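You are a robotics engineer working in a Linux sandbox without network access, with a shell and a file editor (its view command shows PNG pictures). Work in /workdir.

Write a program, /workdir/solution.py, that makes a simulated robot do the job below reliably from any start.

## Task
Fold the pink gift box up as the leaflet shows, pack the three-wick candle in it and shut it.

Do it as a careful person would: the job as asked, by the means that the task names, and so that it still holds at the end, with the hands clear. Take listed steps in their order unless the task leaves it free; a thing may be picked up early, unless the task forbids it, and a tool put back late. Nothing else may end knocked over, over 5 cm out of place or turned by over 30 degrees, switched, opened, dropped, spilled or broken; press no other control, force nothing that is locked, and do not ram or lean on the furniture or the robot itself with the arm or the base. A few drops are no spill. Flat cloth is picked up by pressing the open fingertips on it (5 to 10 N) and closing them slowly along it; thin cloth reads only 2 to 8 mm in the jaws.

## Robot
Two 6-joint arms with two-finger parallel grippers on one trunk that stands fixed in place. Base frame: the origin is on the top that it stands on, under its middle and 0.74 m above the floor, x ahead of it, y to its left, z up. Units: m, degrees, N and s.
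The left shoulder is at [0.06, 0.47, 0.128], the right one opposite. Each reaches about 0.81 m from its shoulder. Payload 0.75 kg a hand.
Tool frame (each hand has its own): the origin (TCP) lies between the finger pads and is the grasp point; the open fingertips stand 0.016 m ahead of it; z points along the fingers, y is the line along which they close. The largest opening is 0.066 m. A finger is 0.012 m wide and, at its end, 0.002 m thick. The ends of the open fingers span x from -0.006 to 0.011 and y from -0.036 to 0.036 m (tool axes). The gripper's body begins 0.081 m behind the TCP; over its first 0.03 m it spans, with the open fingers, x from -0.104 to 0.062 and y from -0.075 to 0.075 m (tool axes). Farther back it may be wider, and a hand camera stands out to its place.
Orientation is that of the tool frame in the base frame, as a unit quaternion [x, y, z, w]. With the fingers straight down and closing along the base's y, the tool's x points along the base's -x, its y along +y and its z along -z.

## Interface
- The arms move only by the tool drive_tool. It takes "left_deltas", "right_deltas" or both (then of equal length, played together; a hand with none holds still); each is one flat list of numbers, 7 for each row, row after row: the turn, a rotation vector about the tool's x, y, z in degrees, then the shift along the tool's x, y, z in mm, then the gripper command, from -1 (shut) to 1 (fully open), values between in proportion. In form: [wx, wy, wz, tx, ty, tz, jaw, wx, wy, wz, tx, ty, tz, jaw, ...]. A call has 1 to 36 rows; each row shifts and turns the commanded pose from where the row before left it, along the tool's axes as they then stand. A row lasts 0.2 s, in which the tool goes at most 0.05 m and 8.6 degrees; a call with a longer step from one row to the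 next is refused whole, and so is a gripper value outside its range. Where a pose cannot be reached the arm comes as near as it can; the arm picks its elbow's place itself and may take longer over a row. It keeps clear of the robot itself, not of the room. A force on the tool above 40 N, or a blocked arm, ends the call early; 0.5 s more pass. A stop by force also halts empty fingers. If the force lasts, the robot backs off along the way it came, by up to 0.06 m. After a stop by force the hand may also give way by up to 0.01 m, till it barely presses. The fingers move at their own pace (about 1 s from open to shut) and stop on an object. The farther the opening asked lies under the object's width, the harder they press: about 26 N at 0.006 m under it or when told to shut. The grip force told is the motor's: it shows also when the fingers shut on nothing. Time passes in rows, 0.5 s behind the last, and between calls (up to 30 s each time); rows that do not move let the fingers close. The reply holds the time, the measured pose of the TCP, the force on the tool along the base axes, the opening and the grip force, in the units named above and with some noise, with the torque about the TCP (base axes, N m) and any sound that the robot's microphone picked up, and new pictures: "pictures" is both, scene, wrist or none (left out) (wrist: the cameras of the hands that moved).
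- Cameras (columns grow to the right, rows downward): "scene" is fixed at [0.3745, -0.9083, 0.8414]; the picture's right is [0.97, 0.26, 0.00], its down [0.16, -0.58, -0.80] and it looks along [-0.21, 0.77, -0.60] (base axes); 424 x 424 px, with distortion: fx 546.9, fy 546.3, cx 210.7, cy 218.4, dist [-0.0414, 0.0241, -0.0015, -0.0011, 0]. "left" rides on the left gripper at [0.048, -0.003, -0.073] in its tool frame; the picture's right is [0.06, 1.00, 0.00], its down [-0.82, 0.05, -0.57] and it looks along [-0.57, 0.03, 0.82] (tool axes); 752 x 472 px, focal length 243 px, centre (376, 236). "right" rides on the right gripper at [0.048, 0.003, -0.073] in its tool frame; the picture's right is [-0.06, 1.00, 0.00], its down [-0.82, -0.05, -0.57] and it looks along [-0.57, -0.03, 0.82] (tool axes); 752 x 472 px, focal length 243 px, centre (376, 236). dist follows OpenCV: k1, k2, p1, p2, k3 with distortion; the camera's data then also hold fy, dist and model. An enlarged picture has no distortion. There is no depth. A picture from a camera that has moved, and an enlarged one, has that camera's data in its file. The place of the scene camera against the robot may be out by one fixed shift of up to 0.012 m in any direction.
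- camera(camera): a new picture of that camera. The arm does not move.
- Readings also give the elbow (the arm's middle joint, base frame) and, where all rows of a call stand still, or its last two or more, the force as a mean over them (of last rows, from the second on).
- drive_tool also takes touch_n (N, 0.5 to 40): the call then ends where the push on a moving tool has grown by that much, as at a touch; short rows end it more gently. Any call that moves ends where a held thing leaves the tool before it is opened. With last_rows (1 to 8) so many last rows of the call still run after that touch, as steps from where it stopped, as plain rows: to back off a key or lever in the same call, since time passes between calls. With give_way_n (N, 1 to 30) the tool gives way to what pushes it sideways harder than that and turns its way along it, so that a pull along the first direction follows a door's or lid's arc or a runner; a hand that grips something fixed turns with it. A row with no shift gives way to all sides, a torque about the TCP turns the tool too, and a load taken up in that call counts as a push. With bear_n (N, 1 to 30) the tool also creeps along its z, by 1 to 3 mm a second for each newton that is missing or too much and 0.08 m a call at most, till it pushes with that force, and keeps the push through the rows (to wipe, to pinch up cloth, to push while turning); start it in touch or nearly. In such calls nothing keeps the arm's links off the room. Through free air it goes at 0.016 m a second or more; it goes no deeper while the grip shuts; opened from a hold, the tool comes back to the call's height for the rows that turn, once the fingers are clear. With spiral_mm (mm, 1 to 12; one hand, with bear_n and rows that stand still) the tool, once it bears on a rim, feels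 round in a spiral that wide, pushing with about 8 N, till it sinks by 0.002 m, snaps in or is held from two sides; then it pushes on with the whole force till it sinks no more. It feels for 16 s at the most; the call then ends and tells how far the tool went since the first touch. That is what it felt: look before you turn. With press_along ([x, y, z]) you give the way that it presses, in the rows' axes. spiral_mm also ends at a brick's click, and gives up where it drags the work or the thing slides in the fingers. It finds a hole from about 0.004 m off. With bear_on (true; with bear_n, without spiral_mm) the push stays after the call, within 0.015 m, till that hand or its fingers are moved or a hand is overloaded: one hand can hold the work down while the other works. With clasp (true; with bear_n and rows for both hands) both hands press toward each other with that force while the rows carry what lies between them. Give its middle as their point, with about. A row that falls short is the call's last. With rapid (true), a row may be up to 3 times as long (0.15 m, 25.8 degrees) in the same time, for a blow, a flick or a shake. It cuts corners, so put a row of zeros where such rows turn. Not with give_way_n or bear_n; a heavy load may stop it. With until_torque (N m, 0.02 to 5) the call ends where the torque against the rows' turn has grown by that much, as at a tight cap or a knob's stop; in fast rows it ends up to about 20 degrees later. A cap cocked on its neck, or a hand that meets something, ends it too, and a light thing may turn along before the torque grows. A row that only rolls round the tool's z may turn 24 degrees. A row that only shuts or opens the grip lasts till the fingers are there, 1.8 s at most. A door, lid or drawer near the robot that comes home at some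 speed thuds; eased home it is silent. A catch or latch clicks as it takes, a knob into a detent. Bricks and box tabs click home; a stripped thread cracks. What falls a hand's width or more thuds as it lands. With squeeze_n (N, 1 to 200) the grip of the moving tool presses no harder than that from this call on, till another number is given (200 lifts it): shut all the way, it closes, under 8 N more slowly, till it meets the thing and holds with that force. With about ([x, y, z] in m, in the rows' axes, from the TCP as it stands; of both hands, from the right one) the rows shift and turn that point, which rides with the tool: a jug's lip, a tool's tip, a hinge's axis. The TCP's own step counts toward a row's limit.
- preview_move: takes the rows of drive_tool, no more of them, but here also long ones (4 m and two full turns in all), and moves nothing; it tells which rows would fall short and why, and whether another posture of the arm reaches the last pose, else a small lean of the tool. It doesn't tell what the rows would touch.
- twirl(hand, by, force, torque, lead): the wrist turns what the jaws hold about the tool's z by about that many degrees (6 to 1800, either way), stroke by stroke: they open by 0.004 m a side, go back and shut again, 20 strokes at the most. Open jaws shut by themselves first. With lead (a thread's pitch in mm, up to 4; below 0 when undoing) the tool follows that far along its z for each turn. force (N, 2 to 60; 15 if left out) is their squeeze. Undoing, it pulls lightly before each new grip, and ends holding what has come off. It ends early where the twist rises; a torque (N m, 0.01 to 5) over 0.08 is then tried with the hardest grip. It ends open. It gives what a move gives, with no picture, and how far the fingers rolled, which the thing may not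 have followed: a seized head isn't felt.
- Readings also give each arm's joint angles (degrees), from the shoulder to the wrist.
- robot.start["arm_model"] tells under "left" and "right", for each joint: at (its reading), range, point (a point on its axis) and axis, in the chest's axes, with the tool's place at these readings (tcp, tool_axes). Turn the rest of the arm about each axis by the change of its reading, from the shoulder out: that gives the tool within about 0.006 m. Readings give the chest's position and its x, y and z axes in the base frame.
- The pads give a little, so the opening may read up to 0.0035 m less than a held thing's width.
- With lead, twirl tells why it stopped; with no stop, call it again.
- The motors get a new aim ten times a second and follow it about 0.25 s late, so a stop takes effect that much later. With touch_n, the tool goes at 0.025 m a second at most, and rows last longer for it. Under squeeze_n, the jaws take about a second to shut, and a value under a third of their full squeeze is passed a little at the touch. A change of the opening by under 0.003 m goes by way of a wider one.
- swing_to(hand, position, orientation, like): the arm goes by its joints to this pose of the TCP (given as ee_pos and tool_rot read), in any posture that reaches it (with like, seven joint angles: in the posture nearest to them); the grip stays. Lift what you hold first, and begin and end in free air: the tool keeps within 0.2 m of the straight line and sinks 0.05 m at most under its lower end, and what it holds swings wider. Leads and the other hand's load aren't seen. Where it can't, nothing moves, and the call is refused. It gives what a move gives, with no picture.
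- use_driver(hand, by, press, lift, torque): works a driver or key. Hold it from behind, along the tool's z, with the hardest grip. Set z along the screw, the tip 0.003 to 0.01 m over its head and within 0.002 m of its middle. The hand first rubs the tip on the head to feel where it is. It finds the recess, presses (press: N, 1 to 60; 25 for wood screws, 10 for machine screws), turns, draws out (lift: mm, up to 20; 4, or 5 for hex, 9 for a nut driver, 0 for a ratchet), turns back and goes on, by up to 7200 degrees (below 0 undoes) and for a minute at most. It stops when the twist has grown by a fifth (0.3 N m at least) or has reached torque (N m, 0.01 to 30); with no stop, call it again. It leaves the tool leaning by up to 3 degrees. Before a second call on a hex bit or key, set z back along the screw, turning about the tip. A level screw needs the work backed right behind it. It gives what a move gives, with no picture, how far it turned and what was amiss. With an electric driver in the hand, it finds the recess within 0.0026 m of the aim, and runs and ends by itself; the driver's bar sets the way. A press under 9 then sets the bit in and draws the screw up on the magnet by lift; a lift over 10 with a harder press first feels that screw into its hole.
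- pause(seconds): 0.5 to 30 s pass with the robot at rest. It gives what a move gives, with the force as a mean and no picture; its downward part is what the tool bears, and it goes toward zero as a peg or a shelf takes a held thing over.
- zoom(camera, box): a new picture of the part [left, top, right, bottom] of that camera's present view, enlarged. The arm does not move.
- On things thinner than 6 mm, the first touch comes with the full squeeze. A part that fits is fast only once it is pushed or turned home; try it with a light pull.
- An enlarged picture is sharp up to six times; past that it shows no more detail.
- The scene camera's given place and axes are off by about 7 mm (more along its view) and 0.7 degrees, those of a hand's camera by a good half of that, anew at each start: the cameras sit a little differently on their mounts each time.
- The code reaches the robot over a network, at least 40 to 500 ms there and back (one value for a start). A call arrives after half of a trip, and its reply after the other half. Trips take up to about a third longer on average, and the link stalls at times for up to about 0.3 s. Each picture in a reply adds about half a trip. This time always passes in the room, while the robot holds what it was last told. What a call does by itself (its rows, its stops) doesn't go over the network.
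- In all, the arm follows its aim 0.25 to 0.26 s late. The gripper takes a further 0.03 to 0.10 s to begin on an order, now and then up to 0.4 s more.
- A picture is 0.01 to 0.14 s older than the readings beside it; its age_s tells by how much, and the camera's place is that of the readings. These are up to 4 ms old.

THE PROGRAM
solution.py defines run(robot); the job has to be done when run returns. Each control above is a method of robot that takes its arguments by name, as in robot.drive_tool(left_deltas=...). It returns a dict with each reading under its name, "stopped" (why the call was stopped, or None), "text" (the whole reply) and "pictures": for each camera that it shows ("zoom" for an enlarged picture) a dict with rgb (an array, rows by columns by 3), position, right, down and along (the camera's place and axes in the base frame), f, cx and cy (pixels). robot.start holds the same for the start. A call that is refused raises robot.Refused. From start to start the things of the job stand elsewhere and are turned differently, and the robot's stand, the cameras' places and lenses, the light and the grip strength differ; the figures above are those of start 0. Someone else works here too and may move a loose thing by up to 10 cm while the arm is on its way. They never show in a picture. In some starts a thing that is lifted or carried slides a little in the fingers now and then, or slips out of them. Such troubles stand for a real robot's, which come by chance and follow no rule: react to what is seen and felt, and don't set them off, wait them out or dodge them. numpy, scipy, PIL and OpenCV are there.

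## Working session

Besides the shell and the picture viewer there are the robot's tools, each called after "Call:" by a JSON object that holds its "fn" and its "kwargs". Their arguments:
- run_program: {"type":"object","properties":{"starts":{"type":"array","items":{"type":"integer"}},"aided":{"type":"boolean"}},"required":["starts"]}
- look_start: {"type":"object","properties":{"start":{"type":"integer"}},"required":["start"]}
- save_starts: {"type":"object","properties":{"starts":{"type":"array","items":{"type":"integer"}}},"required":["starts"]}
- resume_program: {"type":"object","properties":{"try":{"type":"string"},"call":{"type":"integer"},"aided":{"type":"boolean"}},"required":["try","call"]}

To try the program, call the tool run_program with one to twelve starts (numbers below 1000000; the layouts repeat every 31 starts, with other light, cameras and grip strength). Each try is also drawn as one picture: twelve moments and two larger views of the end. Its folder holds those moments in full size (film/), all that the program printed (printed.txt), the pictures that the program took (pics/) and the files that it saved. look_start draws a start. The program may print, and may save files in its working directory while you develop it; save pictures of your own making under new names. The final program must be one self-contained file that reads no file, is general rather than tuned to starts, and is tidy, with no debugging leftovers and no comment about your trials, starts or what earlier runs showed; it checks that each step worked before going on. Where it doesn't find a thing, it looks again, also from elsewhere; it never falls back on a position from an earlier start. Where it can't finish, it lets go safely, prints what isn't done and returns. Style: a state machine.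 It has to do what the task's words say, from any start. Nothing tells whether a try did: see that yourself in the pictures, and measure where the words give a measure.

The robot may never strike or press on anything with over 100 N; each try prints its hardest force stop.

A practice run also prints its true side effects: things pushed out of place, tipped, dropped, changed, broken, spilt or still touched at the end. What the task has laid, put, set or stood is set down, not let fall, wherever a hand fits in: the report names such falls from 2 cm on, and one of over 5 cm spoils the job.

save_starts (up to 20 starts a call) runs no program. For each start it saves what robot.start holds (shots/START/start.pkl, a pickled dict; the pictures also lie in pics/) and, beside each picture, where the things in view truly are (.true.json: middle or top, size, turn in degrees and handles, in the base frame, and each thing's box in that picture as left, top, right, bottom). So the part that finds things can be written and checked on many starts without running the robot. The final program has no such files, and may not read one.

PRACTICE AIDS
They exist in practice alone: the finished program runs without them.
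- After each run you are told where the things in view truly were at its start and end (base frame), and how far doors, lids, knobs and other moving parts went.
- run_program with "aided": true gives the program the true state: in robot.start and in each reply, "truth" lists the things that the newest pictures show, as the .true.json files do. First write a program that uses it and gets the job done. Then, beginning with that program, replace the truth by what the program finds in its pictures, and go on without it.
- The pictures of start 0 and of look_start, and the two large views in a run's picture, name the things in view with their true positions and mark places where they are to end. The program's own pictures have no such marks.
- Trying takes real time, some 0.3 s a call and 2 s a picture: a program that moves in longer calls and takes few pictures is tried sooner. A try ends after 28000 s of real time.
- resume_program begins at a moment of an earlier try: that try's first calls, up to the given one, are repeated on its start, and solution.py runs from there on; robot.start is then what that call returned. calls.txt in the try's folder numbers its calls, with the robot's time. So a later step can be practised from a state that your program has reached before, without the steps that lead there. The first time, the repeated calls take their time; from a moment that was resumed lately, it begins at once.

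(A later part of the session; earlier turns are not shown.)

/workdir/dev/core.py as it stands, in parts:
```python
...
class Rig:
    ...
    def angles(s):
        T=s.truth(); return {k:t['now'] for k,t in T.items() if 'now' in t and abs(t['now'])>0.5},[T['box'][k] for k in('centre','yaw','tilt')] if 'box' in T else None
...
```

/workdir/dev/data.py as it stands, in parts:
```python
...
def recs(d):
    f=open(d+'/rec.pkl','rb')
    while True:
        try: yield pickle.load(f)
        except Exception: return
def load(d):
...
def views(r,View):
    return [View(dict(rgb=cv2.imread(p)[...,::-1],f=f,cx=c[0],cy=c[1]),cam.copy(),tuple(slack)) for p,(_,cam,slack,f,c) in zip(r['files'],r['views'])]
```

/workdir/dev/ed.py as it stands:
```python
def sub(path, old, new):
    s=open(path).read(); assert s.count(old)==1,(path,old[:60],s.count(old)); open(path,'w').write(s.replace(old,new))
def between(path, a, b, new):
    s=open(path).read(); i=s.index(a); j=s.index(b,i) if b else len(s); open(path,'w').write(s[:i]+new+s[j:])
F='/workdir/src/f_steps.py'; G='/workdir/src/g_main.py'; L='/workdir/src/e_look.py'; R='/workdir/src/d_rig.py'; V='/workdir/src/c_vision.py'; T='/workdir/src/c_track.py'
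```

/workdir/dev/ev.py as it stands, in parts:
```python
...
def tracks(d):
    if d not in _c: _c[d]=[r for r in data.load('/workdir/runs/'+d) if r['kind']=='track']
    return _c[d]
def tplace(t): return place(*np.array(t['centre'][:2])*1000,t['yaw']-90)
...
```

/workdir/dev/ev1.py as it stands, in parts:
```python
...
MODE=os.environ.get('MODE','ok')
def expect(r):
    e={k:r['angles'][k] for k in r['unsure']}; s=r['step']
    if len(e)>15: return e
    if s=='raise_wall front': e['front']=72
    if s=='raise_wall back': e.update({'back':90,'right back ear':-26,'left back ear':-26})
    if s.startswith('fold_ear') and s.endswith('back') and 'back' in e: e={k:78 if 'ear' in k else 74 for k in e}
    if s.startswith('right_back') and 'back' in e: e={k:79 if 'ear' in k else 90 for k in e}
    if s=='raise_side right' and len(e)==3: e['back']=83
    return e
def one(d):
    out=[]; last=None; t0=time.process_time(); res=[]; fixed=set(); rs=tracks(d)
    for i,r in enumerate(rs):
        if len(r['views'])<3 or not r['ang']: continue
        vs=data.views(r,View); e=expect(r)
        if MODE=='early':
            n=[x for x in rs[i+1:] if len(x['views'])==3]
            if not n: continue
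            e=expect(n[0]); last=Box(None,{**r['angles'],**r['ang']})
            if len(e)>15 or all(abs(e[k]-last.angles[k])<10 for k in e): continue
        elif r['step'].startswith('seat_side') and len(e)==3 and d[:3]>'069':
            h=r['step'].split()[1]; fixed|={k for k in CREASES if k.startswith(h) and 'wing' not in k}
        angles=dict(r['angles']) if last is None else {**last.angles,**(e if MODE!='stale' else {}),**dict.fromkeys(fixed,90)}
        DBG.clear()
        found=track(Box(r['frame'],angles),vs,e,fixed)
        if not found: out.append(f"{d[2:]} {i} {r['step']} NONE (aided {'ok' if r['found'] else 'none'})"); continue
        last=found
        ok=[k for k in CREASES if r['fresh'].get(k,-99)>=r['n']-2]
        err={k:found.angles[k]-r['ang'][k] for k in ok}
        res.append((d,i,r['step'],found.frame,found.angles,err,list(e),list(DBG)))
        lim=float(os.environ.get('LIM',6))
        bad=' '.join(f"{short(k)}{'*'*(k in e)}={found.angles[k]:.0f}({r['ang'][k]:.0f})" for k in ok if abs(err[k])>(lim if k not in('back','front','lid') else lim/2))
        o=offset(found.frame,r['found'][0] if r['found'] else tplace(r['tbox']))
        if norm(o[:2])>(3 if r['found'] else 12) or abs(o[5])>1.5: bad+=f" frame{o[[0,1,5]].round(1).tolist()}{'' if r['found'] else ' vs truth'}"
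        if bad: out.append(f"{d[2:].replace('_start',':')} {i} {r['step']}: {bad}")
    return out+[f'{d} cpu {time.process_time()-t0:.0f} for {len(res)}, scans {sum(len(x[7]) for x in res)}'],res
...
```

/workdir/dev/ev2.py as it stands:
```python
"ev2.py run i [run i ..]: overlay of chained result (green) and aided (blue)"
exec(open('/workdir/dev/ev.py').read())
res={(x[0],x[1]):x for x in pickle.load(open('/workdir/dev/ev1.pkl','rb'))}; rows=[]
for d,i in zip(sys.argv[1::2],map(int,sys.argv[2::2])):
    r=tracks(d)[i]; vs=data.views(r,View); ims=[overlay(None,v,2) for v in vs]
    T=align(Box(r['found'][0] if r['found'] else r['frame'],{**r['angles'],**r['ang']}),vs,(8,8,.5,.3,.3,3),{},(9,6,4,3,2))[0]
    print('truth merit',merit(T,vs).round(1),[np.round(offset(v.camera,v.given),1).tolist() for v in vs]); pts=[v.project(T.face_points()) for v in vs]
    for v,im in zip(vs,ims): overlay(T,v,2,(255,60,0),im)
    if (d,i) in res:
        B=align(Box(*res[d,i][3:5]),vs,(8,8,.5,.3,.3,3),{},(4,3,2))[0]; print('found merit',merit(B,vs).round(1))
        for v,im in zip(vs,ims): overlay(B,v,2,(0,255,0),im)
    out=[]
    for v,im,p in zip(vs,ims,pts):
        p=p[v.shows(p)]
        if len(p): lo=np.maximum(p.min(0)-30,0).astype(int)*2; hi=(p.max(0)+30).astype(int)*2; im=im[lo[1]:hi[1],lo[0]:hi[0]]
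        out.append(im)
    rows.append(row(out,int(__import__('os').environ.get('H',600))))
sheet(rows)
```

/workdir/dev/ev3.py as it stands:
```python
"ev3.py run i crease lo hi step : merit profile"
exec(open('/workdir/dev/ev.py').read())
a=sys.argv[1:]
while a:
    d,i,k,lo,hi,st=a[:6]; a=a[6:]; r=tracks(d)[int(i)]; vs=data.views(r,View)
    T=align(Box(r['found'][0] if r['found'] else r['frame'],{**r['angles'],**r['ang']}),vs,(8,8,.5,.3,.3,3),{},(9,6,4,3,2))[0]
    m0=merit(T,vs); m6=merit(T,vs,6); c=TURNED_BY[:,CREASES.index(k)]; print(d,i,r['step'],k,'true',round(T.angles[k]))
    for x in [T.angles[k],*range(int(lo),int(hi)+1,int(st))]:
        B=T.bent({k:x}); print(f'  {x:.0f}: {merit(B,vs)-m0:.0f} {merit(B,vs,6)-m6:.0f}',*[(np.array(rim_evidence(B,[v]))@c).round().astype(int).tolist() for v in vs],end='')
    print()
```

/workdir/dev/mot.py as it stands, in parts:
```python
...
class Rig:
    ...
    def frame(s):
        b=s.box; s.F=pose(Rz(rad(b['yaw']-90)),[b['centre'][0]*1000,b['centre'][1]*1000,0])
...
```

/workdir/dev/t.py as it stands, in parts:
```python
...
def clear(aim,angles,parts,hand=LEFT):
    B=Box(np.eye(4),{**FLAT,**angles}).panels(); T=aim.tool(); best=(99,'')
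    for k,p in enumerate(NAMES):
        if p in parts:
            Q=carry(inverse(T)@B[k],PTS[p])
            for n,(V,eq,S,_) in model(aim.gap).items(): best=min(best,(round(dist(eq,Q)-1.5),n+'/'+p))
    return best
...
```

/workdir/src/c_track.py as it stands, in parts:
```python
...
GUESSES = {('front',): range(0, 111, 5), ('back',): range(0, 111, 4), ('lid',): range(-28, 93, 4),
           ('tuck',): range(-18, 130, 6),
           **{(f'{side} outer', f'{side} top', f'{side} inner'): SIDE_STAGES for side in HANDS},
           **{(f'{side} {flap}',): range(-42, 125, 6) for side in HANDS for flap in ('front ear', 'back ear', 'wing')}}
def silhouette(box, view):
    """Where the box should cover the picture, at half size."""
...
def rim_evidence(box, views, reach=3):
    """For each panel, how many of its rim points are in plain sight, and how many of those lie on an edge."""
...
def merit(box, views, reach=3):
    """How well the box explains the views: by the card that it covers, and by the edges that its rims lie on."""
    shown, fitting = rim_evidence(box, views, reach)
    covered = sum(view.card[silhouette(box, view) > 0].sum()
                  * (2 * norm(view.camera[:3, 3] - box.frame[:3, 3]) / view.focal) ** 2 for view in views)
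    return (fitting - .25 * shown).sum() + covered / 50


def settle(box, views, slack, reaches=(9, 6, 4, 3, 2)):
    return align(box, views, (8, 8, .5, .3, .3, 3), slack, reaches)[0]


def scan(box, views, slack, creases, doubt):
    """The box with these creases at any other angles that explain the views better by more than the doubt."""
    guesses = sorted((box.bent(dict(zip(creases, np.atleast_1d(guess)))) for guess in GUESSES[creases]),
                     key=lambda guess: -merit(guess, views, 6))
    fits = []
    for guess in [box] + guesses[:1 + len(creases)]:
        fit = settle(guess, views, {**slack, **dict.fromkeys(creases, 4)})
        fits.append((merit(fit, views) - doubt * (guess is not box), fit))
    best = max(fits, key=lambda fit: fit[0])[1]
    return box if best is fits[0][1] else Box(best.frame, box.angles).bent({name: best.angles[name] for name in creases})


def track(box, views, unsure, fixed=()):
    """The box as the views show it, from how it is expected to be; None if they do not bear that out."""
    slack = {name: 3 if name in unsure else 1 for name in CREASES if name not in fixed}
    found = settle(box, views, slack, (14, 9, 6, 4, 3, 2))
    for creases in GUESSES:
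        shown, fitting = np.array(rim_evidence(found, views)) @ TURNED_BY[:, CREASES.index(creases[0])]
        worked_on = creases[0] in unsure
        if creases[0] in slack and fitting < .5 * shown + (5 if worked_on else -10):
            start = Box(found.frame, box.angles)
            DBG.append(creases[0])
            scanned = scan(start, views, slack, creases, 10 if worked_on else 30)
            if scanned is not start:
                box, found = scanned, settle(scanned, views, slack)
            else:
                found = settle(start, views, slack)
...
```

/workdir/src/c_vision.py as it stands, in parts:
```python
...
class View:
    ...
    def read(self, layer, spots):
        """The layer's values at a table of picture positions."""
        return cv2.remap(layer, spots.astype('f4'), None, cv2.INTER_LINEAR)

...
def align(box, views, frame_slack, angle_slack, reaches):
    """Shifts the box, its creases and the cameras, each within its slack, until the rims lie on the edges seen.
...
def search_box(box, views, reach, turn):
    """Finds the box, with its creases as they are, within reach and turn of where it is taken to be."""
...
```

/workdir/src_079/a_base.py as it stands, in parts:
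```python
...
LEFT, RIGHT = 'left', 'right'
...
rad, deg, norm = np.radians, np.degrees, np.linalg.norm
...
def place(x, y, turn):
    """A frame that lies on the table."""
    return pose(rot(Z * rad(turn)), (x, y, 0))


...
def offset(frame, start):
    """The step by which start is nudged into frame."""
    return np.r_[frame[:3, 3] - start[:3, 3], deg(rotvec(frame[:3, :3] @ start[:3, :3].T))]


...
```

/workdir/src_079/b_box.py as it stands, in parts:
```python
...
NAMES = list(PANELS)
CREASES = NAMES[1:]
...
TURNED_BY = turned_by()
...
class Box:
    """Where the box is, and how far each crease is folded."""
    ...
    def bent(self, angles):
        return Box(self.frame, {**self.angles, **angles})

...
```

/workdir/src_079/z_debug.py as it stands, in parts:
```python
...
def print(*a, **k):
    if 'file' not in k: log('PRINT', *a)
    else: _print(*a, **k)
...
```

View /workdir/pics/m1.png

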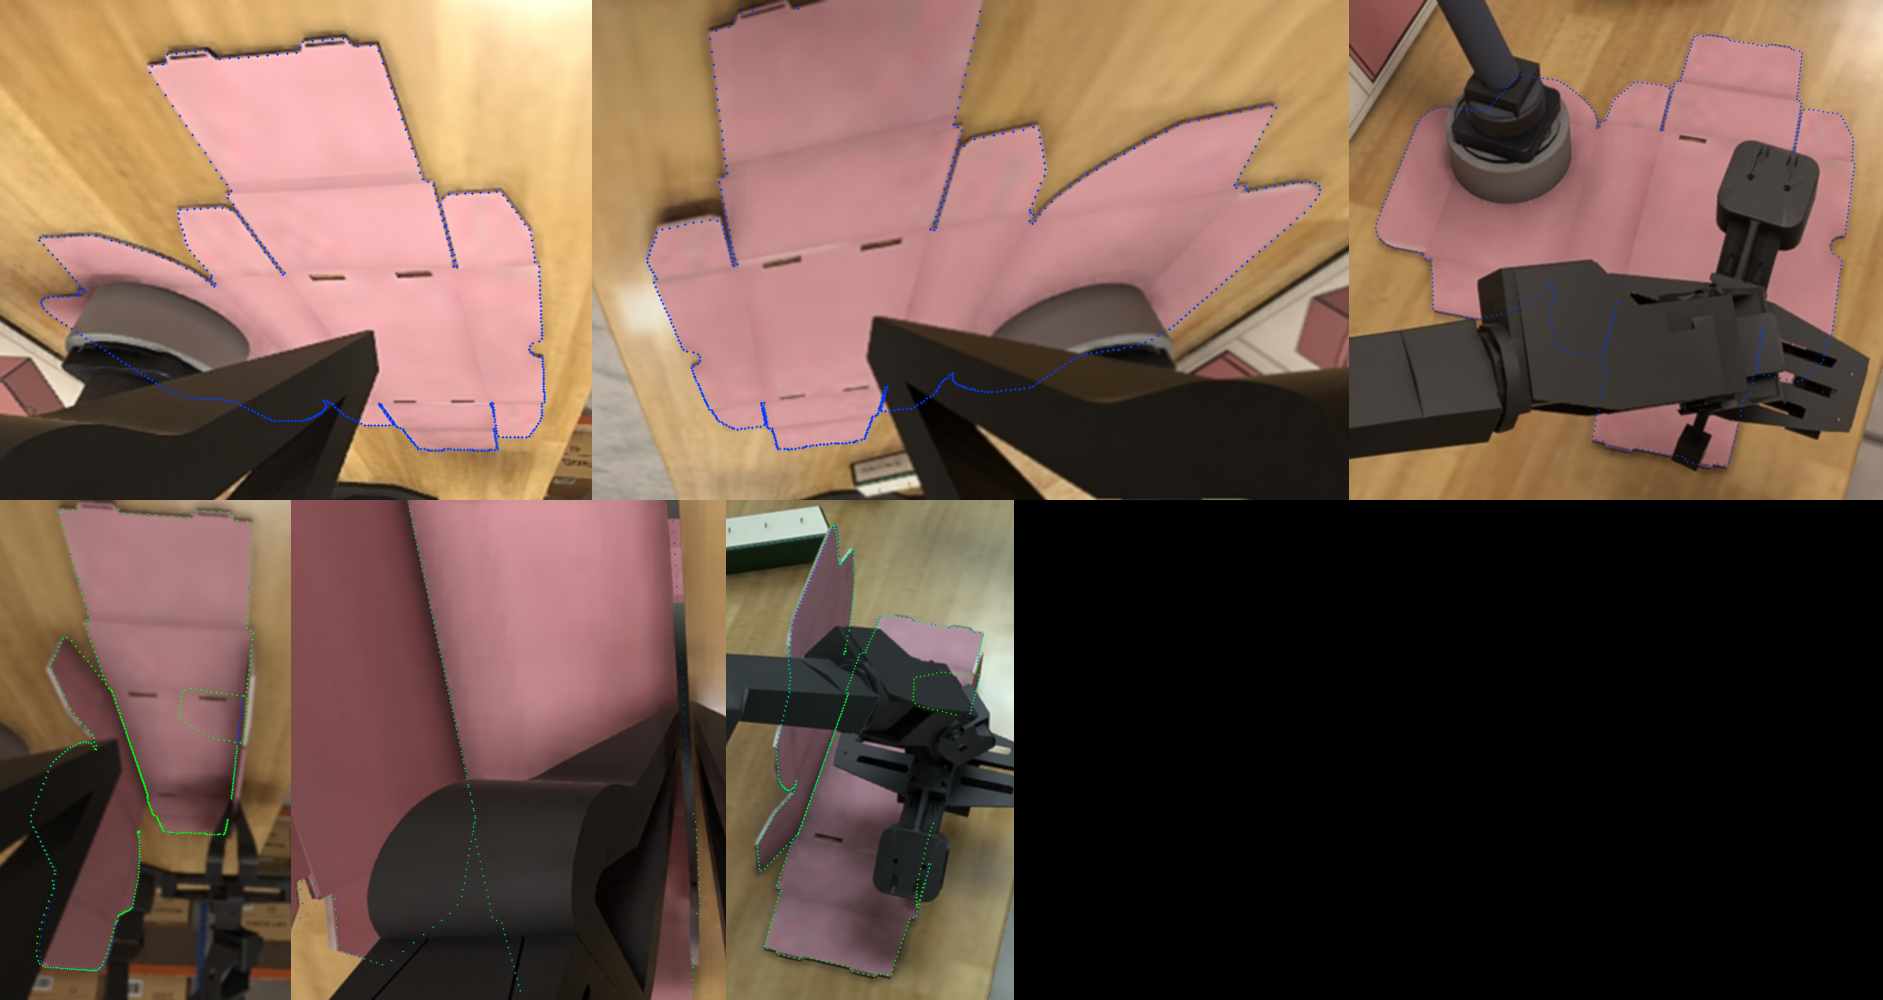

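```bash
cd /workdir && python3 - <<'E'
exec(open('/workdir/dev/ed.py').read())
between(T,"def scan(",None,'''def scan(box, views, slack, creases, doubt):
    """The box with these creases at any other angles that explain the views better by more than the doubt."""
    def fitted(guess, loss):
        fit = settle(guess, views, {**slack, **dict.fromkeys(creases, 3)})
        return merit(fit, views) - loss, Box(fit.frame, box.angles).bent({name: fit.angles[name] for name in creases})

    guesses = sorted((box.bent(dict(zip(creases, np.atleast_1d(guess)))) for guess in GUESSES[creases]),
                     key=lambda guess: -merit(guess, views, 6))
    return max([fitted(box, 0)] + [fitted(guess, doubt) for guess in guesses[:1 + len(creases)]], key=lambda fit: fit[0])[1]


def track(box, views, unsure, fixed=()):
    """The box as the views show it, from how it is expected to be; None if they do not bear that out."""
    slack = {name: 3 if name in unsure else 1 for name in CREASES if name not in fixed}
    found = settle(box, views, slack, (14, 9, 6, 4, 3, 2))
    for creases in GUESSES:
        shown, fitting = np.array(rim_evidence(found, views)) @ TURNED_BY[:, CREASES.index(creases[0])]
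        worked_on = creases[0] in unsure
        if creases[0] in slack and fitting < .5 * shown + (5 if worked_on else -10):
            DBG.append(creases[0])
            box = scan(Box(found.frame, box.angles), views, slack, creases, (7 if worked_on else 20) + 6 * (len(creases) - 1))
            found = settle(box, views, slack)
    return found

DBG = []
''')
sub(T,"(fitting - .25 * shown)","(fitting - .42 * shown)")
sub('/workdir/dev/ev1.py',"    if s=='raise_side right'","    if s.startswith('right_back') and r['ang']['right outer']>20: e['right outer']=38\n    if s=='raise_side right'")
E
export OMP_NUM_THREADS=1 OPENBLAS_NUM_THREADS=1; f() { grep -v ": fro=9[0-9](8[0-9])$"; }; MODE=early LIM=8 python3 dev/ev1.py 079_start19 079_start22 079_start2 079_start5|f; echo; MODE=stale LIM=8 python3 dev/ev1.py 079_start1 079_start10 |f; echo;  LIM=7 python3 dev/ev1.py $(cd runs; ls -d 079_*) |f
```

```text
9:19 44 bend_flap right tuck: lid*=5(0) tuc*=124(50)
079_start19 cpu 75 for 23, scans 32
9:22 22 right_back_wall right: Rtop*=39(24)
9:22 39 bend_flap right wing:  frame[0.4, -4.4, -0.2]
9:22 40 bend_flap right wing:  frame[0.4, -4.1, -0.1]
9:22 42 bend_flap right tuck: bac*=81(85) lid*=7(-0)
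079_start22 cpu 64 for 23, scans 38
9:2 23 right_back_wall right: Rinn*=29(1)
9:2 43 bend_flap right tuck: lid*=4(-0) tuc*=104(51)
079_start2 cpu 59 for 23, scans 38
9:5 21 fold_ear right back: bac*=88(70) Lwin=-30(0)
079_start5 cpu 57 for 23, scans 35

9:1 31 roll_side left: Ltop*=91(80)
9:1 46 shut_lid right: bac*=100(92) lid*=15(21) tuc*=110(101) Lwin=-9(88) Rwin=-25(86)
9:1 47 shut_lid right: Rwin=-25(86)
9:1 48 shut_lid right: lid*=92(85) Rwin=102(89)
9:1 50 press_lid right: Rwin=102(89)
079_start1 cpu 64 for 35, scans 41
9:10 24 right_back_wall right: Rtop=44(21)
9:10 25 roll_side right: Rtop*=91(82)
079_start10 cpu 61 for 35, scans 40

079_start1 cpu 27 for 35, scans 11
079_start10 cpu 18 for 35, scans 4
079_start19 cpu 23 for 33, scans 7
079_start2 cpu 20 for 34, scans 5
9:22 17 fold_ear right front: fro*=93(89)
9:22 39 bend_flap right wing:  frame[0.5, -4.9, -0.2]
9:22 40 bend_flap right wing:  frame[0.5, -4.9, -0.1]
079_start22 cpu 25 for 32, scans 10
9:3 17 fold_ear left back: Lfear=87(75)
9:3 19 fold_ear right front: Lfear=85(75)
9:3 20 fold_ear right front: Lfear=82(75)
9:3 21 fold_ear right back: Lfear=82(75)
9:3 30 raise_side left: Lfear=77(85)
9:3 31 roll_side left: Lfear=78(90)
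079_start3 cpu 18 for 28, scans 6
9:4 19 fold_ear right front: fro*=93(89)
079_start4 cpu 26 for 33, scans 9
079_start5 cpu 27 for 35, scans 8
```

```bash
cd /workdir && export OMP_NUM_THREADS=1; python3 - <<'E'
exec(open('/workdir/dev/ev.py').read())
res=pickle.load(open('/workdir/dev/ev1.pkl','rb'))
for D in sorted({x[0] for x in res}):
    print(D,end=' ')
    for d,i,s,F,a,err,e,dbg in res:
        if d==D:
            r=tracks(d)[i]; o=offset(F,tplace(r['tbox'])); print(f"{o[0]:.0f},{o[1]:.0f}",end=' ')
    print()
E
python3 dev/ev3.py 079_start5 21 back 62 90 4
```

```text
079_start1 5,0 5,0 6,1 6,1 6,2 6,0 6,1 7,2 5,1 6,1 6,1 6,0 5,0 5,-0 5,-0 5,0 6,-0 5,1 5,1 6,2 6,1 6,2 6,1 6,1 6,2 6,2 6,2 6,-0 5,-1 5,-1 5,-0 4,-0 4,-1 6,1 6,1 
079_start10 -5,1 -5,1 -4,0 -4,0 -5,1 -5,-0 -5,0 -5,0 -4,0 -4,1 -4,1 -4,0 -4,0 -5,-1 -4,-0 -4,0 -4,0 -4,0 -4,-0 -4,1 -5,-0 -4,0 -4,-0 -4,-0 -4,-0 -4,-1 -4,0 -4,-0 -4,0 -5,-0 -5,-0 -4,-1 -4,-1 -4,-1 -4,-1 
079_start19 0,0 0,0 0,0 1,0 0,-0 0,-1 1,-0 1,0 0,0 1,0 0,0 0,-1 0,-1 -0,-1 0,-0 1,-0 0,-0 0,0 1,-1 1,0 1,0 0,0 1,-0 1,0 1,1 0,1 1,0 1,-1 -0,-2 1,-1 1,-1 -1,-1 1,1 
079_start2 5,2 5,2 5,2 4,2 4,1 4,1 4,2 4,2 4,2 4,1 4,1 5,1 5,1 4,1 4,0 4,1 4,2 4,1 4,2 5,1 4,2 4,1 4,1 4,1 4,1 4,2 4,1 4,1 4,0 4,0 4,0 4,0 4,0 4,-0 
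079_start22 4,-0 4,-0 3,0 3,0 3,-0 3,0 3,1 3,-0 4,-0 3,-1 3,-1 4,-0 4,-2 3,-1 3,-2 3,-0 4,-1 3,-1 4,-1 3,0 4,0 3,-1 3,-1 3,-0 3,-0 3,-0 4,-2 4,-2 4,-2 4,-2 4,-2 3,-1 
079_start3 -3,1 -3,1 -3,1 -4,1 -3,2 -3,2 -3,2 -3,2 -3,1 -3,1 -3,2 -4,1 -3,2 -4,1 -3,1 -4,1 -4,2 -4,2 -4,2 -3,2 -4,2 -4,1 -3,2 -4,1 -4,1 -4,1 -4,1 -4,1 
079_start4 -1,1 -1,1 -1,2 -1,1 -1,2 -1,2 -0,2 -1,2 -1,2 -1,2 -1,2 -0,1 -0,2 -0,1 -0,2 -1,1 -0,1 -1,2 -1,1 0,2 -0,3 -0,2 -0,2 -0,2 -0,3 -1,2 -0,2 0,2 -1,2 -1,2 -1,2 -1,2 -3,2 
079_start5 5,4 6,5 7,5 7,4 6,5 6,4 7,4 6,5 6,5 7,5 7,4 6,4 7,5 6,4 7,4 6,4 7,4 6,4 6,4 7,5 6,4 6,5 7,5 6,4 7,5 7,5 7,5 6,4 6,4 6,3 6,3 5,3 5,3 5,3 6,5 
079_start5 21 fold_ear right back back true 70
  70: 0 0 [45, 26] [168, 112] [127, 92]  62: -201 -193 [47, 26] [161, 49] [116, 14]  66: -142 -127 [45, 30] [176, 70] [120, 23]  70: -8 -4 [45, 27] [165, 107] [126, 88]  74: -135 -124 [43, 20] [164, 82] [141, 36]  78: -238 -232 [41, 20] [163, 58] [143, 19]  82: -308 -310 [41, 21] [171, 46] [144, 16]  86: -361 -367 [40, 19] [174, 40] [150, 17]  90: -411 -420 [39, 18] [170, 39] [155, 15]
```

```bash
cd /workdir && export OMP_NUM_THREADS=1; cat > dev/ev4.py <<'E'
exec(open('/workdir/dev/ev.py').read())
res=pickle.load(open('/workdir/dev/ev1.pkl','rb')); Q=[]
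def quality(B,vs):
    s,f=rim_evidence(B,vs); ms=[cv2.erode(silhouette(B,v),np.ones((3,3)))>0 for v in vs]
    wood=sum((v.clear[::2,::2][m]>.75).sum() for v,m in zip(vs,ms)); pink=sum((v.pink[::2,::2][m]>.5).sum() for v,m in zip(vs,ms))
    return f.sum()/s.sum(),(.4*s-f).max(),np.clip(.4*s-f,0,999).sum(),wood/(wood+pink+1),f.sum(),(.4*s-f).argmax()
for d,i,s,F,a,err,e,dbg in res:
    r=tracks(d)[i]; vs=data.views(r,View); B=align(Box(F,a),vs,(1,1,.5,.3,.3,.5),{},(4,3,2))[0]; q=quality(B,vs)
    sh=settle(Box(B.frame@place(22,-14,7),a),vs,dict.fromkeys(CREASES,1),(14,9,6,4,3,2)); moved=norm(offset(sh.frame,B.frame)[:2])>4
    Q.append((d,i,s,q,quality(sh,vs) if moved else None))
A=np.array([x[3] for x in Q]); Bq=np.array([x[4] for x in Q if x[4]]); np.set_printoptions(suppress=True,precision=3,linewidth=150)
print('good',len(A),np.quantile(A[:,:5],(0,.02,.1,.5,.9,.98,1),axis=0).T); print('bad',len(Bq),np.quantile(Bq[:,:5],(0,.02,.1,.5,.9,.98,1),axis=0).T)
for x in sorted(Q,key=lambda x:x[3][0])[:6]+sorted(Q,key=lambda x:-x[3][2])[:6]: print(x[:3],np.array(x[3][:5]),NAMES[x[3][5]])
E
python3 dev/ev4.py
```

```text
good 265 [[   0.512    0.534    0.564    0.654    0.757    0.779    0.784]
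 [  -4.402   -3.061   -2.049    0.906    8.202   11.176   13.138]
 [   0.       0.       0.       0.915   17.652   22.957   38.767]
 [   0.       0.       0.       0.       0.       0.001    0.006]
 [ 269.249  383.821  481.388  602.205  867.026  961.285 1001.582]]
bad 117 [[  0.106   0.127   0.152   0.213   0.321   0.398   0.455]
 [ 10.749  17.54   23.215  34.605  50.757  60.914  71.783]
 [ 36.953  66.886 113.551 184.058 267.391 304.68  355.303]
 [  0.003   0.005   0.014   0.053   0.091   0.116   0.132]
 [ 92.707 108.463 130.938 201.744 327.618 450.568 604.961]]
('079_start22', 42, 'bend_flap right tuck') [  0.512   7.674  20.321   0.    391.824] right inner
('079_start22', 31, 'seat_side left') [  0.513  11.037  13.364   0.    269.249] right top
('079_start22', 29, 'roll_side left') [  0.518  11.386  26.689   0.    344.643] right top
('079_start4', 44, 'bend_flap right tuck') [  0.523   9.979  38.767   0.    454.586] back
('079_start22', 36, 'bend_flap left wing') [  0.533   7.822  20.923   0.    392.565] left inner
('079_start1', 31, 'roll_side left') [  0.533  13.138  27.781   0.    502.611] left front ear
('079_start4', 44, 'bend_flap right tuck') [  0.523   9.979  38.767   0.    454.586] back
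('079_start22', 39, 'bend_flap right wing') [  0.573   7.369  28.034   0.    429.574] right inner
('079_start1', 31, 'roll_side left') [  0.533  13.138  27.781   0.    502.611] left front ear
('079_start22', 29, 'roll_side left') [  0.518  11.386  26.689   0.    344.643] right top
('079_start4', 41, 'bend_flap right wing') [  0.557   7.125  23.895   0.    519.406] right inner
('079_start22', 41, 'fold_wing right') [  0.567   7.888  23.019   0.    435.458] right inner
```

```bash
cd /workdir && export OMP_NUM_THREADS=1; python3 - <<'E'
exec(open('/workdir/dev/ev.py').read())
for p in sorted(glob.glob('/workdir/runs/0[67]*/rec.pkl')):
    prev=None
    for r in data.recs(p[:-8]):
        if r['kind']!='move': continue
        for key in('tbox','tcandle'):
            if prev and r[key] and prev[key]:
                a,b=tplace(prev[key]),tplace(r[key]); o=offset(b,a)
                if norm(o[:2])>12 and not any(s in r['at'] for s in('drag_blank','hold:','carry','pack_c','draw_c','set_c')):
                    print(p[14:-8],r['n'],r['at'],key,o[[0,1,5]].round().tolist(),'hands',[(round(norm(h[0][:2,3]-a[:2,3])),round(h[0][2,3])) for h in r['hands'].values()])
        prev=r
E
python3 - <<'E'
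exec(open('/workdir/dev/ev.py').read())
import collections
def quality(B,vs):
    s,f=rim_evidence(B,vs); ms=[cv2.erode(silhouette(B,v),np.ones((3,3)))>0 for v in vs]
    wood=sum((v.clear[::2,::2][m]>.75).sum() for v,m in zip(vs,ms)); pink=sum((v.pink[::2,::2][m]>.5).sum() for v,m in zip(vs,ms))
    return f.sum()/(s.sum()+1),wood/(wood+pink+1),s.sum()
res={(x[0],x[1]):x for x in pickle.load(open('/workdir/dev/ev1.pkl','rb'))}; S=collections.defaultdict(list)
for d in sorted({k[0] for k in res}):
    last=None
    for i,r in enumerate(tracks(d)):
        if (d,i) in res: last=Box(*res[d,i][3:5])
        if len(r['views'])==1:
            vs=data.views(r,View); B0=last or Box(r['frame'],r['angles'])
            if apart:=norm(offset(B0.frame,r['frame'])[:2])>8: B0=Box(r['frame'],B0.angles)
            B=settle(B0,vs,{},(14,9,6,4,3,2)); o=offset(B.frame,B0.frame)
            S[r['step']].append((abs(o[0]),abs(o[1]),abs(o[5]),*quality(B,vs)))
np.set_printoptions(suppress=True,precision=2,linewidth=150)
for k,v in S.items(): v=np.array(v); print(k,len(v),'max off',v[:,:3].max(0),'ratio',v[:,3].min().round(2),'wood',v[:,4].max().round(3),'shown',v[:,5].min().round())
E
```

```text
065_start0 40 park_candle:1347 tcandle [-67.0, -11.0, -4.0] hands [(77, 45), (488, 164)]
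065_start0 41 park_candle:1347 tcandle [-65.0, -14.0, -4.0] hands [(76, 45), (494, 164)]
065_start0 295 take_candle:1298 tcandle [-37.0, -58.0, 0.0] hands [(15, 47), (507, 164)]
065_start0 357 shut_lid:1442 tbox [13.0, -1.0, 4.0] hands [(178, 145), (43, 83)]
065_start11 40 park_candle:1347 tcandle [-107.0, -24.0, -94.0] hands [(106, 44), (508, 164)]
065_start11 41 park_candle:1347 tcandle [-104.0, -31.0, -95.0] hands [(114, 43), (498, 165)]
065_start11 145 press_back_wall:1078 tbox [8.0, 11.0, 5.0] hands [(191, 165), (100, 63)]
065_start11 351 overfold_wing:1401 tbox [1.0, 19.0, -14.0] hands [(69, 46), (78, 103)]
065_start11 351 overfold_wing:1401 tcandle [1.0, 19.0, -14.0] hands [(71, 46), (79, 103)]
065_start11 425 back_away:1515 tbox [10.0, -9.0, 4.0] hands [(189, 159), (227, 161)]
065_start11 425 back_away:1515 tcandle [10.0, -8.0, 3.0] hands [(187, 159), (236, 161)]
065_start13 41 park_candle:1347 tcandle [-24.0, -6.0, -59.0] hands [(29, 41), (501, 166)]
065_start13 42 park_candle:1347 tcandle [-21.0, -10.0, -58.0] hands [(33, 42), (504, 166)]
065_start29 41 park_candle:1347 tcandle [-33.0, -7.0, 1.0] hands [(50, 41), (494, 164)]
065_start29 42 park_candle:1347 tcandle [-33.0, -8.0, 0.0] hands [(51, 40), (498, 164)]
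065_start7 36 take_candle:1289 tcandle [29.0, 55.0, -1.0] hands [(9, 83), (479, 163)]
065_start7 48 park_candle:1347 tcandle [-19.0, -13.0, 7.0] hands [(30, 39), (515, 164)]
065_start7 49 park_candle:1347 tcandle [-17.0, -16.0, 6.0] hands [(30, 38), (510, 165)]
065_start8 28 park_candle:1347 tcandle [30.0, 38.0, -24.0] hands [(50, 49), (540, 158)]
065_start8 29 park_candle:1347 tcandle [24.0, 59.0, -42.0] hands [(64, 44), (574, 158)]
068_start0 36 take_candle:1350 tcandle [73.0, 4.0, -2.0] hands [(8, 92), (490, 163)]
068_start0 37 sight_candle:1319 tcandle [12.0, 1.0, 0.0] hands [(79, 91), (487, 163)]
068_start11 36 take_candle:1350 tcandle [9.0, -47.0, 0.0] hands [(6, 89), (508, 163)]
071_start29 370 leave_wing:1526 tbox [27.0, 2.0, 11.0] hands [(106, 105), (50, 150)]
071_start29 370 leave_wing:1526 tcandle [18.0, 0.0, 6.0] hands [(111, 105), (43, 150)]
071_start29 401 fold_tuck:1563 tbox [10.0, 8.0, 4.0] hands [(75, 111), (41, 162)]
071_start29 407 back_away:1656 tbox [37.0, 7.0, 9.0] hands [(207, 161), (46, 147)]
071_start29 407 back_away:1656 tcandle [37.0, 6.0, 12.0] hands [(214, 161), (31, 147)]
071_start29 419 back_away:1657 tbox [22.0, 7.0, 0.0] hands [(203, 165), (228, 151)]
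071_start29 419 back_away:1657 tcandle [25.0, 8.0, 0.0] hands [(219, 165), (234, 151)]
073_start29 402 press_home:1591 tbox [15.0, 1.0, 4.0] hands [(214, 158), (121, 185)]
073_start29 402 press_home:1591 tcandle [16.0, 0.0, 3.0] hands [(219, 158), (116, 185)]
073_start29 411 shut_lid:1581 tbox [-13.0, -1.0, -2.0] hands [(211, 161), (29, 96)]
073_start29 411 shut_lid:1581 tcandle [-13.0, -1.0, -2.0] hands [(217, 161), (27, 96)]
073_start29 429 bend_flap:1517 tbox [-10.0, 9.0, -7.0] hands [(95, 50), (51, 128)]
073_start29 429 bend_flap:1517 tcandle [-10.0, 8.0, -7.0] hands [(100, 50), (44, 128)]
074_start29 394 shut_lid:1602 tbox [16.0, 6.0, 1.0] hands [(216, 159), (17, 95)]
074_start29 394 shut_lid:1602 tcandle [11.0, 5.0, 0.0] hands [(221, 159), (18, 95)]
074_start29 416 press_home:1610 tbox [19.0, -2.0, 0.0] hands [(216, 165), (36, 79)]
074_start29 416 press_home:1610 tcandle [18.0, -2.0, 0.0] hands [(222, 165), (42, 79)]
074_start29 417 press_home:1611 tbox [12.0, 1.0, 0.0] hands [(218, 165), (19, 92)]
074_start29 417 press_home:1611 tcandle [12.0, 2.0, 0.0] hands [(224, 165), (26, 92)]
075_start29 399 press_home:1610 tcandle [35.0, 0.0, 0.0] hands [(220, 163), (55, 74)]
075_start29 401 press_home:1611 tbox [19.0, -1.0, 1.0] hands [(211, 164), (131, 156)]
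075_start29 401 press_home:1611 tcandle [14.0, 0.0, 1.0] hands [(215, 164), (113, 156)]
079_start3 348 take_candle:1382 tcandle [37.0, 36.0, 0.0] hands [(6, 90), (399, 164)]
drag_blank 7 max off [0.66 0.83 0.26] ratio 0.69 wood 0.0 shown 271.0
flip_ear front 8 max off [1.45 1.05 0.23] ratio 0.67 wood 0.001 shown 136.0
raise_wall front 8 max off [3.14 1.15 0.2 ] ratio 0.66 wood 0.0 shown 190.0
slide_to_back_station 8 max off [1.09 0.58 0.17] ratio 0.73 wood 0.0 shown 226.0
flip_ear back 8 max off [1.11 0.87 0.24] ratio 0.76 wood 0.001 shown 268.0
raise_wall back 8 max off [4.12 0.94 0.32] ratio 0.62 wood 0.001 shown 293.0
fold_ear left front 8 max off [1.2  1.71 0.45] ratio 0.62 wood 0.0 shown 262.0
fold_ear right front 8 max off [4.77 3.36 1.64] ratio 0.66 wood 0.0 shown 161.0
seat_side right 8 max off [1.66 3.47 1.19] ratio 0.64 wood 0.0 shown 122.0
raise_side left 8 max off [1.79 1.75 0.6 ] ratio 0.63 wood 0.0 shown 111.0
seat_side left 8 max off [0.76 2.79 0.39] ratio 0.58 wood 0.002 shown 133.0
pack_candle 14 max off [8.49 2.17 2.02] ratio 0.02 wood 0.02 shown 223.0
bend_flap left wing 7 max off [1.26 1.09 0.35] ratio 0.55 wood 0.0 shown 277.0
bend_flap right wing 7 max off [1.04 2.45 0.14] ratio 0.51 wood 0.001 shown 237.0
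shut_lid right 7 max off [1.99 2.41 0.32] ratio 0.52 wood 0.0 shown 380.0
press_lid right 1 max off [0.34 0.34 0.13] ratio 0.52 wood 0.0 shown 216.0
```

```bash
cd /workdir && python3 - <<'E'
exec(open('/workdir/dev/ed.py').read())
between(T,"def settle(","def scan(",'''def agreement(box, views):
    """The share of the rims in sight that lie on edges, marked down where the table shows in place of card."""
    shown, fitting = rim_evidence(box, views)
    within = np.concatenate([view.card[cv2.erode(silhouette(box, view), np.ones((3, 3))) > 0] for view in views])
    return fitting.sum() / (shown.sum() + 15) - 6 * (within < -.75).sum() / ((abs(within) > .2).sum() + 1)


def settle(box, views, slack, reaches=(9, 6, 4, 3, 2)):
    return align(box, views, (8, 8, .5, .3, .3, 3), slack, reaches)[0]


''')
between(T,"def track(",None,'''def follow(box, views, worked_on, fixed):
    """Fits the box to the views; creases whose panels are not found near their places are tried at all angles."""
    slack = {name: 3 if name in worked_on else 1 for name in CREASES if name not in fixed}
    found = settle(box, views, slack, (14, 9, 6, 4, 3, 2))
    for creases in GUESSES:
        shown, fitting = np.array(rim_evidence(found, views)) @ TURNED_BY[:, CREASES.index(creases[0])]
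        wanted, doubt = (5, 7) if creases[0] in worked_on else (-10, 20)
        if creases[0] in slack and fitting < .5 * shown + wanted:
            box = scan(Box(found.frame, box.angles), views, slack, creases, doubt + 6 * (len(creases) - 1))
            found = settle(box, views, slack)
    return found


def track(starts, views, worked_on, fixed=()):
    """The box as the views show it, fitted from one start after another until all agrees; None if none will do."""
    fits = []
    for start in starts:
        found = follow(start, views, worked_on, fixed)
        shown, fitting = rim_evidence(found, views)
        score = agreement(found, views)
        if score > .38:
            fits.append((merit(found, views), found))
        if score > .47 and (.4 * shown - fitting).max() < 15:
            break
    return max(fits, key=lambda fit: fit[0])[1] if fits else None

''')
s=open('/workdir/dev/ev1.py').read()
s=s.replace("        DBG.clear()\n","        DBG=[]; B=Box(r['frame'],angles); A=Box(r['frame'],(last or B).angles)\n        if MODE=='moved': rng=np.random.default_rng(i); F=r['frame']@place(*rng.uniform(-70,70,2),rng.uniform(-25,25)); B=search_box(Box(F,B.angles),vs,128,40); A=B\n")
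s=s.replace("found=track(Box(r['frame'],angles),vs,e,fixed)","found=track([B,A] if A.angles!=B.angles else [B],vs,e,fixed)")
open('/workdir/dev/ev1.py','w').write(s)
E
export OMP_NUM_THREADS=1 OPENBLAS_NUM_THREADS=1; f() { grep -v ": fro=9[0-9](8[0-9])$"; }; MODE=early LIM=8 python3 dev/ev1.py 079_start19 079_start22 079_start2 079_start5|f; echo; MODE=moved LIM=8 python3 dev/ev1.py 079_start1 079_start22 |f
```

```text
079_start19 cpu 66 for 23, scans 0
9:22 22 right_back_wall right: Rtop*=39(24)
9:22 39 bend_flap right wing:  frame[0.4, -4.4, -0.2]
9:22 40 bend_flap right wing:  frame[0.4, -4.1, -0.1]
9:22 42 bend_flap right tuck: bac*=81(85) lid*=7(-0)
079_start22 cpu 67 for 23, scans 0
9:2 23 right_back_wall right: Rinn*=29(1)
9:2 43 bend_flap right tuck: lid*=4(-0) tuc*=104(51)
079_start2 cpu 57 for 23, scans 0
079_start5 cpu 59 for 23, scans 0

9_start1 30 raise_side left NONE (aided ok)
079_start1 cpu 48 for 34, scans 0
9_start22 21 raise_side right NONE (aided ok)
9:22 22 right_back_wall right: Rinn=59(1)
9_start22 23 roll_side right NONE (aided ok)
9_start22 25 seat_side right NONE (aided ok)
9:22 39 bend_flap right wing:  frame[0.5, -4.1, -0.1]
9:22 40 bend_flap right wing:  frame[0.5, -4.8, -0.1]
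079_start22 cpu 80 for 29, scans 0
```

```bash
cd /workdir && export OMP_NUM_THREADS=1 OPENBLAS_NUM_THREADS=1; f() { grep -v ": fro=9[0-9](8[0-9])$"; }; LIM=10 python3 dev/ev1.py 069_start29 070_start29 071_start29 073_start29 074_start29 075_start29 076_start29 077_start29 078_start29 067_start11 068_start8 065_start0 |f | cut -c1-200
```

```text
9:29 9 roll_side left: Ltop*=81(70)
9:29 11 seat_side left: Ltop*=88(70) Linn*=92(107)
9:29 13 seat_side left: Ltop*=88(70) Linn*=92(106)
9:29 16 recover: Ltop=45(56)
9:29 18 roll_side left: Ltop=45(56)
069_start29 cpu 41 for 14, scans 0
070_start29 cpu 18 for 7, scans 0
1:29 7 shut_lid right: fro=62(91) Ltop=-0(87) Linn=30(92)
1:29 13 shut_lid right: bac=99(92) lid=12(24)
1_start29 14 recover NONE (aided none)
1_start29 17 recover NONE (aided ok)
071_start29 cpu 130 for 12, scans 0
3:29 8 bend_flap right tuck: Rwin=91(77)
3:29 14 shut_lid right: Ltop=97(87)
3:29 16 bend_flap right tuck: Ltop=97(87)
073_start29 cpu 56 for 12, scans 0
4:29 3 recover: tuc=127(68) frame[1.9, -3.6, -0.1]
4_start29 6 shut_lid right NONE (aided none)
4:29 7 shut_lid right: Lfear*=119(89)
074_start29 cpu 65 for 5, scans 0
075_start29 cpu 7 for 3, scans 0
6_start29 1 shut_lid right NONE (aided ok)
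6:29 2 shut_lid right: tuc*=99(110)
6:29 3 shut_lid right:  frame[-6.3, -0.2, 2.7]
076_start29 cpu 19 for 2, scans 0
7:29 2 recover: bac=84(90) lid=20(11)
077_start29 cpu 7 for 2, scans 0
8:29 2 shut_lid right:  frame[-0.7, 3.5, -0.2]
078_start29 cpu 23 for 2, scans 0
7:11 25 roll_side right: Rtop*=80(70)
7:11 27 seat_side right: Rtop*=72(45) Rinn*=34(63)
7:11 28 roll_side right: Rtop=72(46) Rinn=34(62)
7:11 29 recover: Rtop=72(46) Rinn=34(63)
7:11 31 roll_side right: Rtop=72(46) Rinn=34(62)
7:11 32 roll_side right: Rtop=73(46) Rinn=35(63)
7:11 39 roll_side left: Ltop*=27(57) Linn*=65(34)
7:11 45 seat_side left: Ltop*=27(57) Linn*=64(34)
067_start11 cpu 39 for 31, scans 0
8:8 24 raise_side right: Rwin*=30(12)
8:8 25 raise_side right: Rwin=30(12)
8:8 27 roll_side right: Rtop*=42(30)
8:8 28 roll_side right: Rtop=42(30)
8:8 29 roll_side right: Rtop*=43(30)
8:8 30 roll_side right: Rtop=43(30) Rinn=58(68)
8:8 31 roll_side right: Rtop*=69(30) Rinn*=31(73)
068_start8 cpu 30 for 23, scans 0
5:0 22 right_back_wall right: Rwin*=2(13)
5:0 32 seat_side right: Lbear=79(89)
5:0 33 recover: Lbear=79(89)
5:0 34 pack_candle: Lbear=79(89)
5:0 36 fold_wing right: Lbear=79(89)
5:0 37 fold_wing right: Lbear=79(89)
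5:0 40 shut_lid right:  frame[4.4, 1.7, 5.3]
5:0 44 shut_lid right: tuc=90(-83)
5:0 45 recover: lid=90(56) tuc=90(-48)
065_start0 cpu 93 for 31, scans 0
```

```bash
cd /workdir && export OMP_NUM_THREADS=1; H=400 python3 dev/ev2.py 076_start29 1 076_start29 2 065_start0 45 074_start29 3
```

```text
truth merit 1157.8 [[-0.4, 0.3, 0.3, -0.0, 0.1, -0.1], [-0.0, 0.0, -0.0, -0.0, 0.0, 0.0], [0.1, -0.0, 0.1, -0.0, -0.0, 0.0]]
truth merit 1270.1 [[-0.3, 0.0, 0.4, -0.0, 0.1, -0.1], [-0.1, 0.0, 0.1, 0.0, 0.0, 0.0], [0.1, -0.0, 0.1, -0.0, -0.0, 0.0]]
found merit 1311.4
truth merit 1015.4 [[-0.2, 0.4, 0.4, 0.0, 0.0, -0.0], [-0.6, -0.4, 0.5, 0.0, 0.0, 0.1], [0.1, -0.0, -0.0, -0.0, -0.0, -0.0]]
found merit 608.8
truth merit 1189.6 [[-0.2, 0.5, 0.1, 0.1, 0.1, -0.1], [-0.5, -0.6, 0.4, 0.0, 0.1, 0.0], [0.1, 0.0, 0.1, -0.0, -0.0, 0.0]]
found merit 1062.5
```

View /workdir/pics/m1.png

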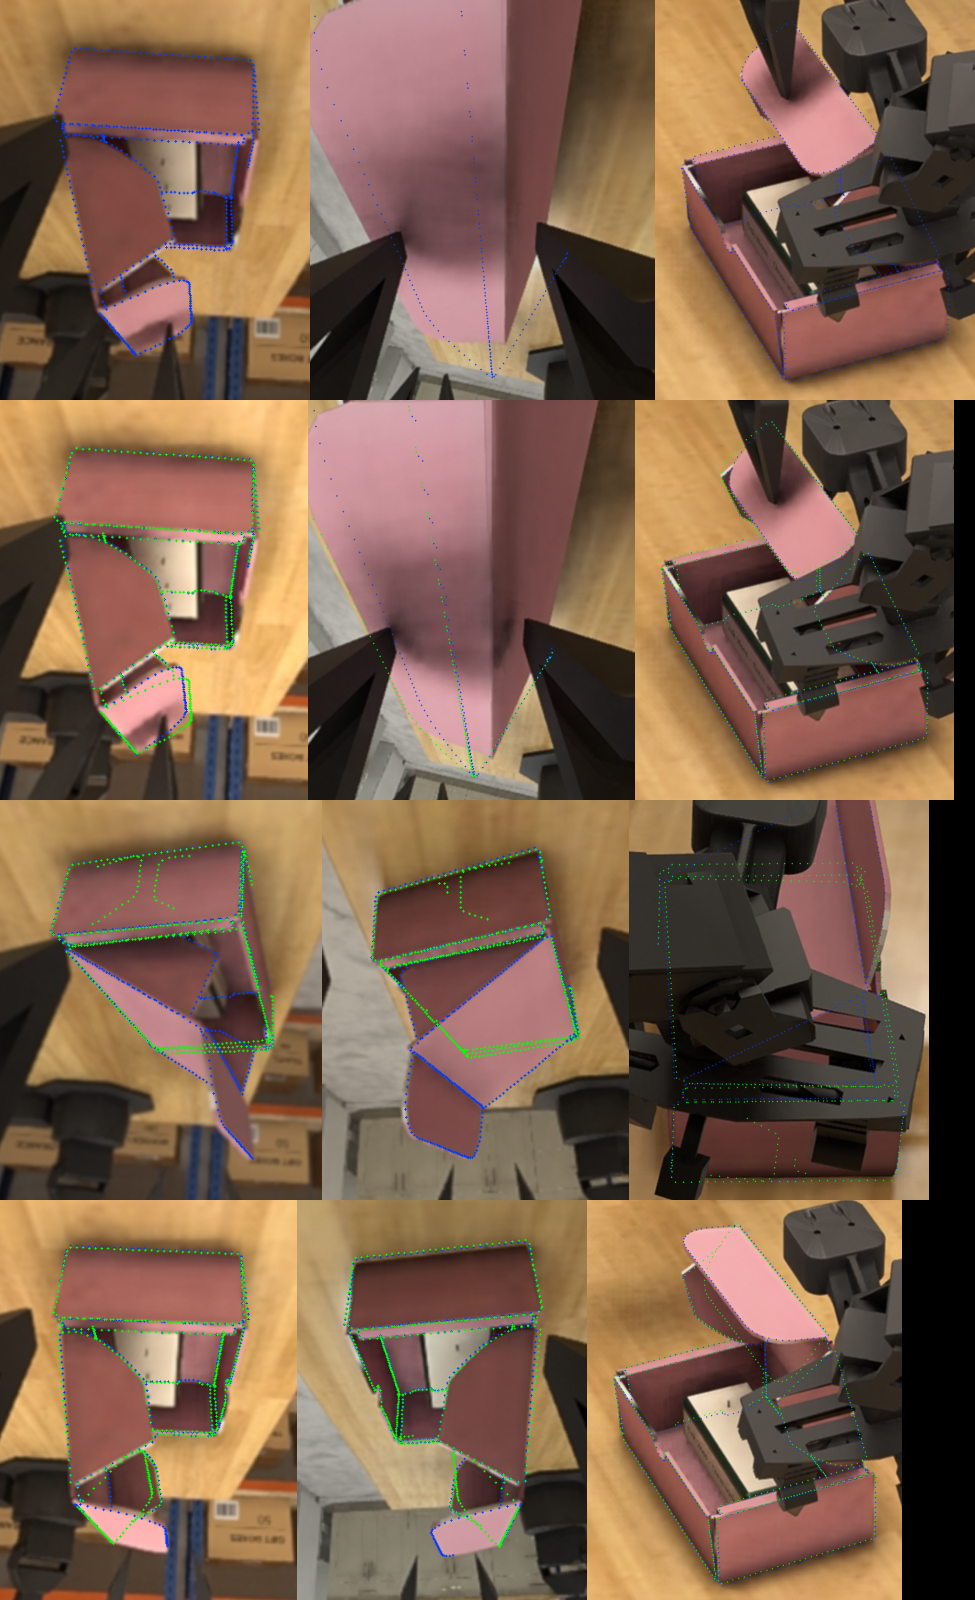

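```bash
cd /workdir && python3 - <<'E'
exec(open('/workdir/dev/ed.py').read())
sub(T,"""        wanted, doubt = (5, 7) if creases[0] in worked_on else (-10, 20)
        if creases[0] in slack and fitting < .5 * shown + wanted:
            box = scan(Box(found.frame, box.angles), views, slack, creases, doubt + 6 * (len(creases) - 1))
""","""        if creases[0] in slack and (creases[0] in worked_on or fitting < .5 * shown - 10):
            doubt = (2 if creases[0] in worked_on else 14) + 6 * len(creases)
            box = scan(Box(found.frame, box.angles), views, slack, creases, doubt)
""")
s=open('/workdir/dev/ev1.py').read()
s=s.replace("vs=data.views(r,View); e=expect(r)","vs=[v for v,h in zip(data.views(r,View),(LEFT,RIGHT,0)) if h!=r['holder']]; e=expect(r)\n        if r['step']=='recover' and last: e=dict(last.angles)")
open('/workdir/dev/ev1.py','w').write(s)
E
export OMP_NUM_THREADS=1 OPENBLAS_NUM_THREADS=1; f() { grep -v ": fro=9[0-9](8[0-9])$"; }; LIM=7 python3 dev/ev1.py $(cd runs; ls -d 079_*) 076_start29 074_start29 077_start29 078_start29 065_start0 071_start29|f|cut -c1-200; python3 - <<'E'
import pickle,collections,numpy as np
S=collections.defaultdict(list)
for d,i,s,F,a,err,e,dbg in pickle.load(open('/workdir/dev/ev1.pkl','rb')):
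    if d[:3]=='079':
        for k in e:
            if k in err and len(e)<16: S[s.split()[0]+':'+k.replace('left ','').replace('right ','')+str(len(e))].append(err[k])
print(' | '.join(f'{k} {np.min(v):.1f}..{np.max(v):.1f}' for k,v in S.items()))
E
```

```text
Still running in the background as job /tmp/bash_jobs.1000/4357dafd818d (pid 13950).
```

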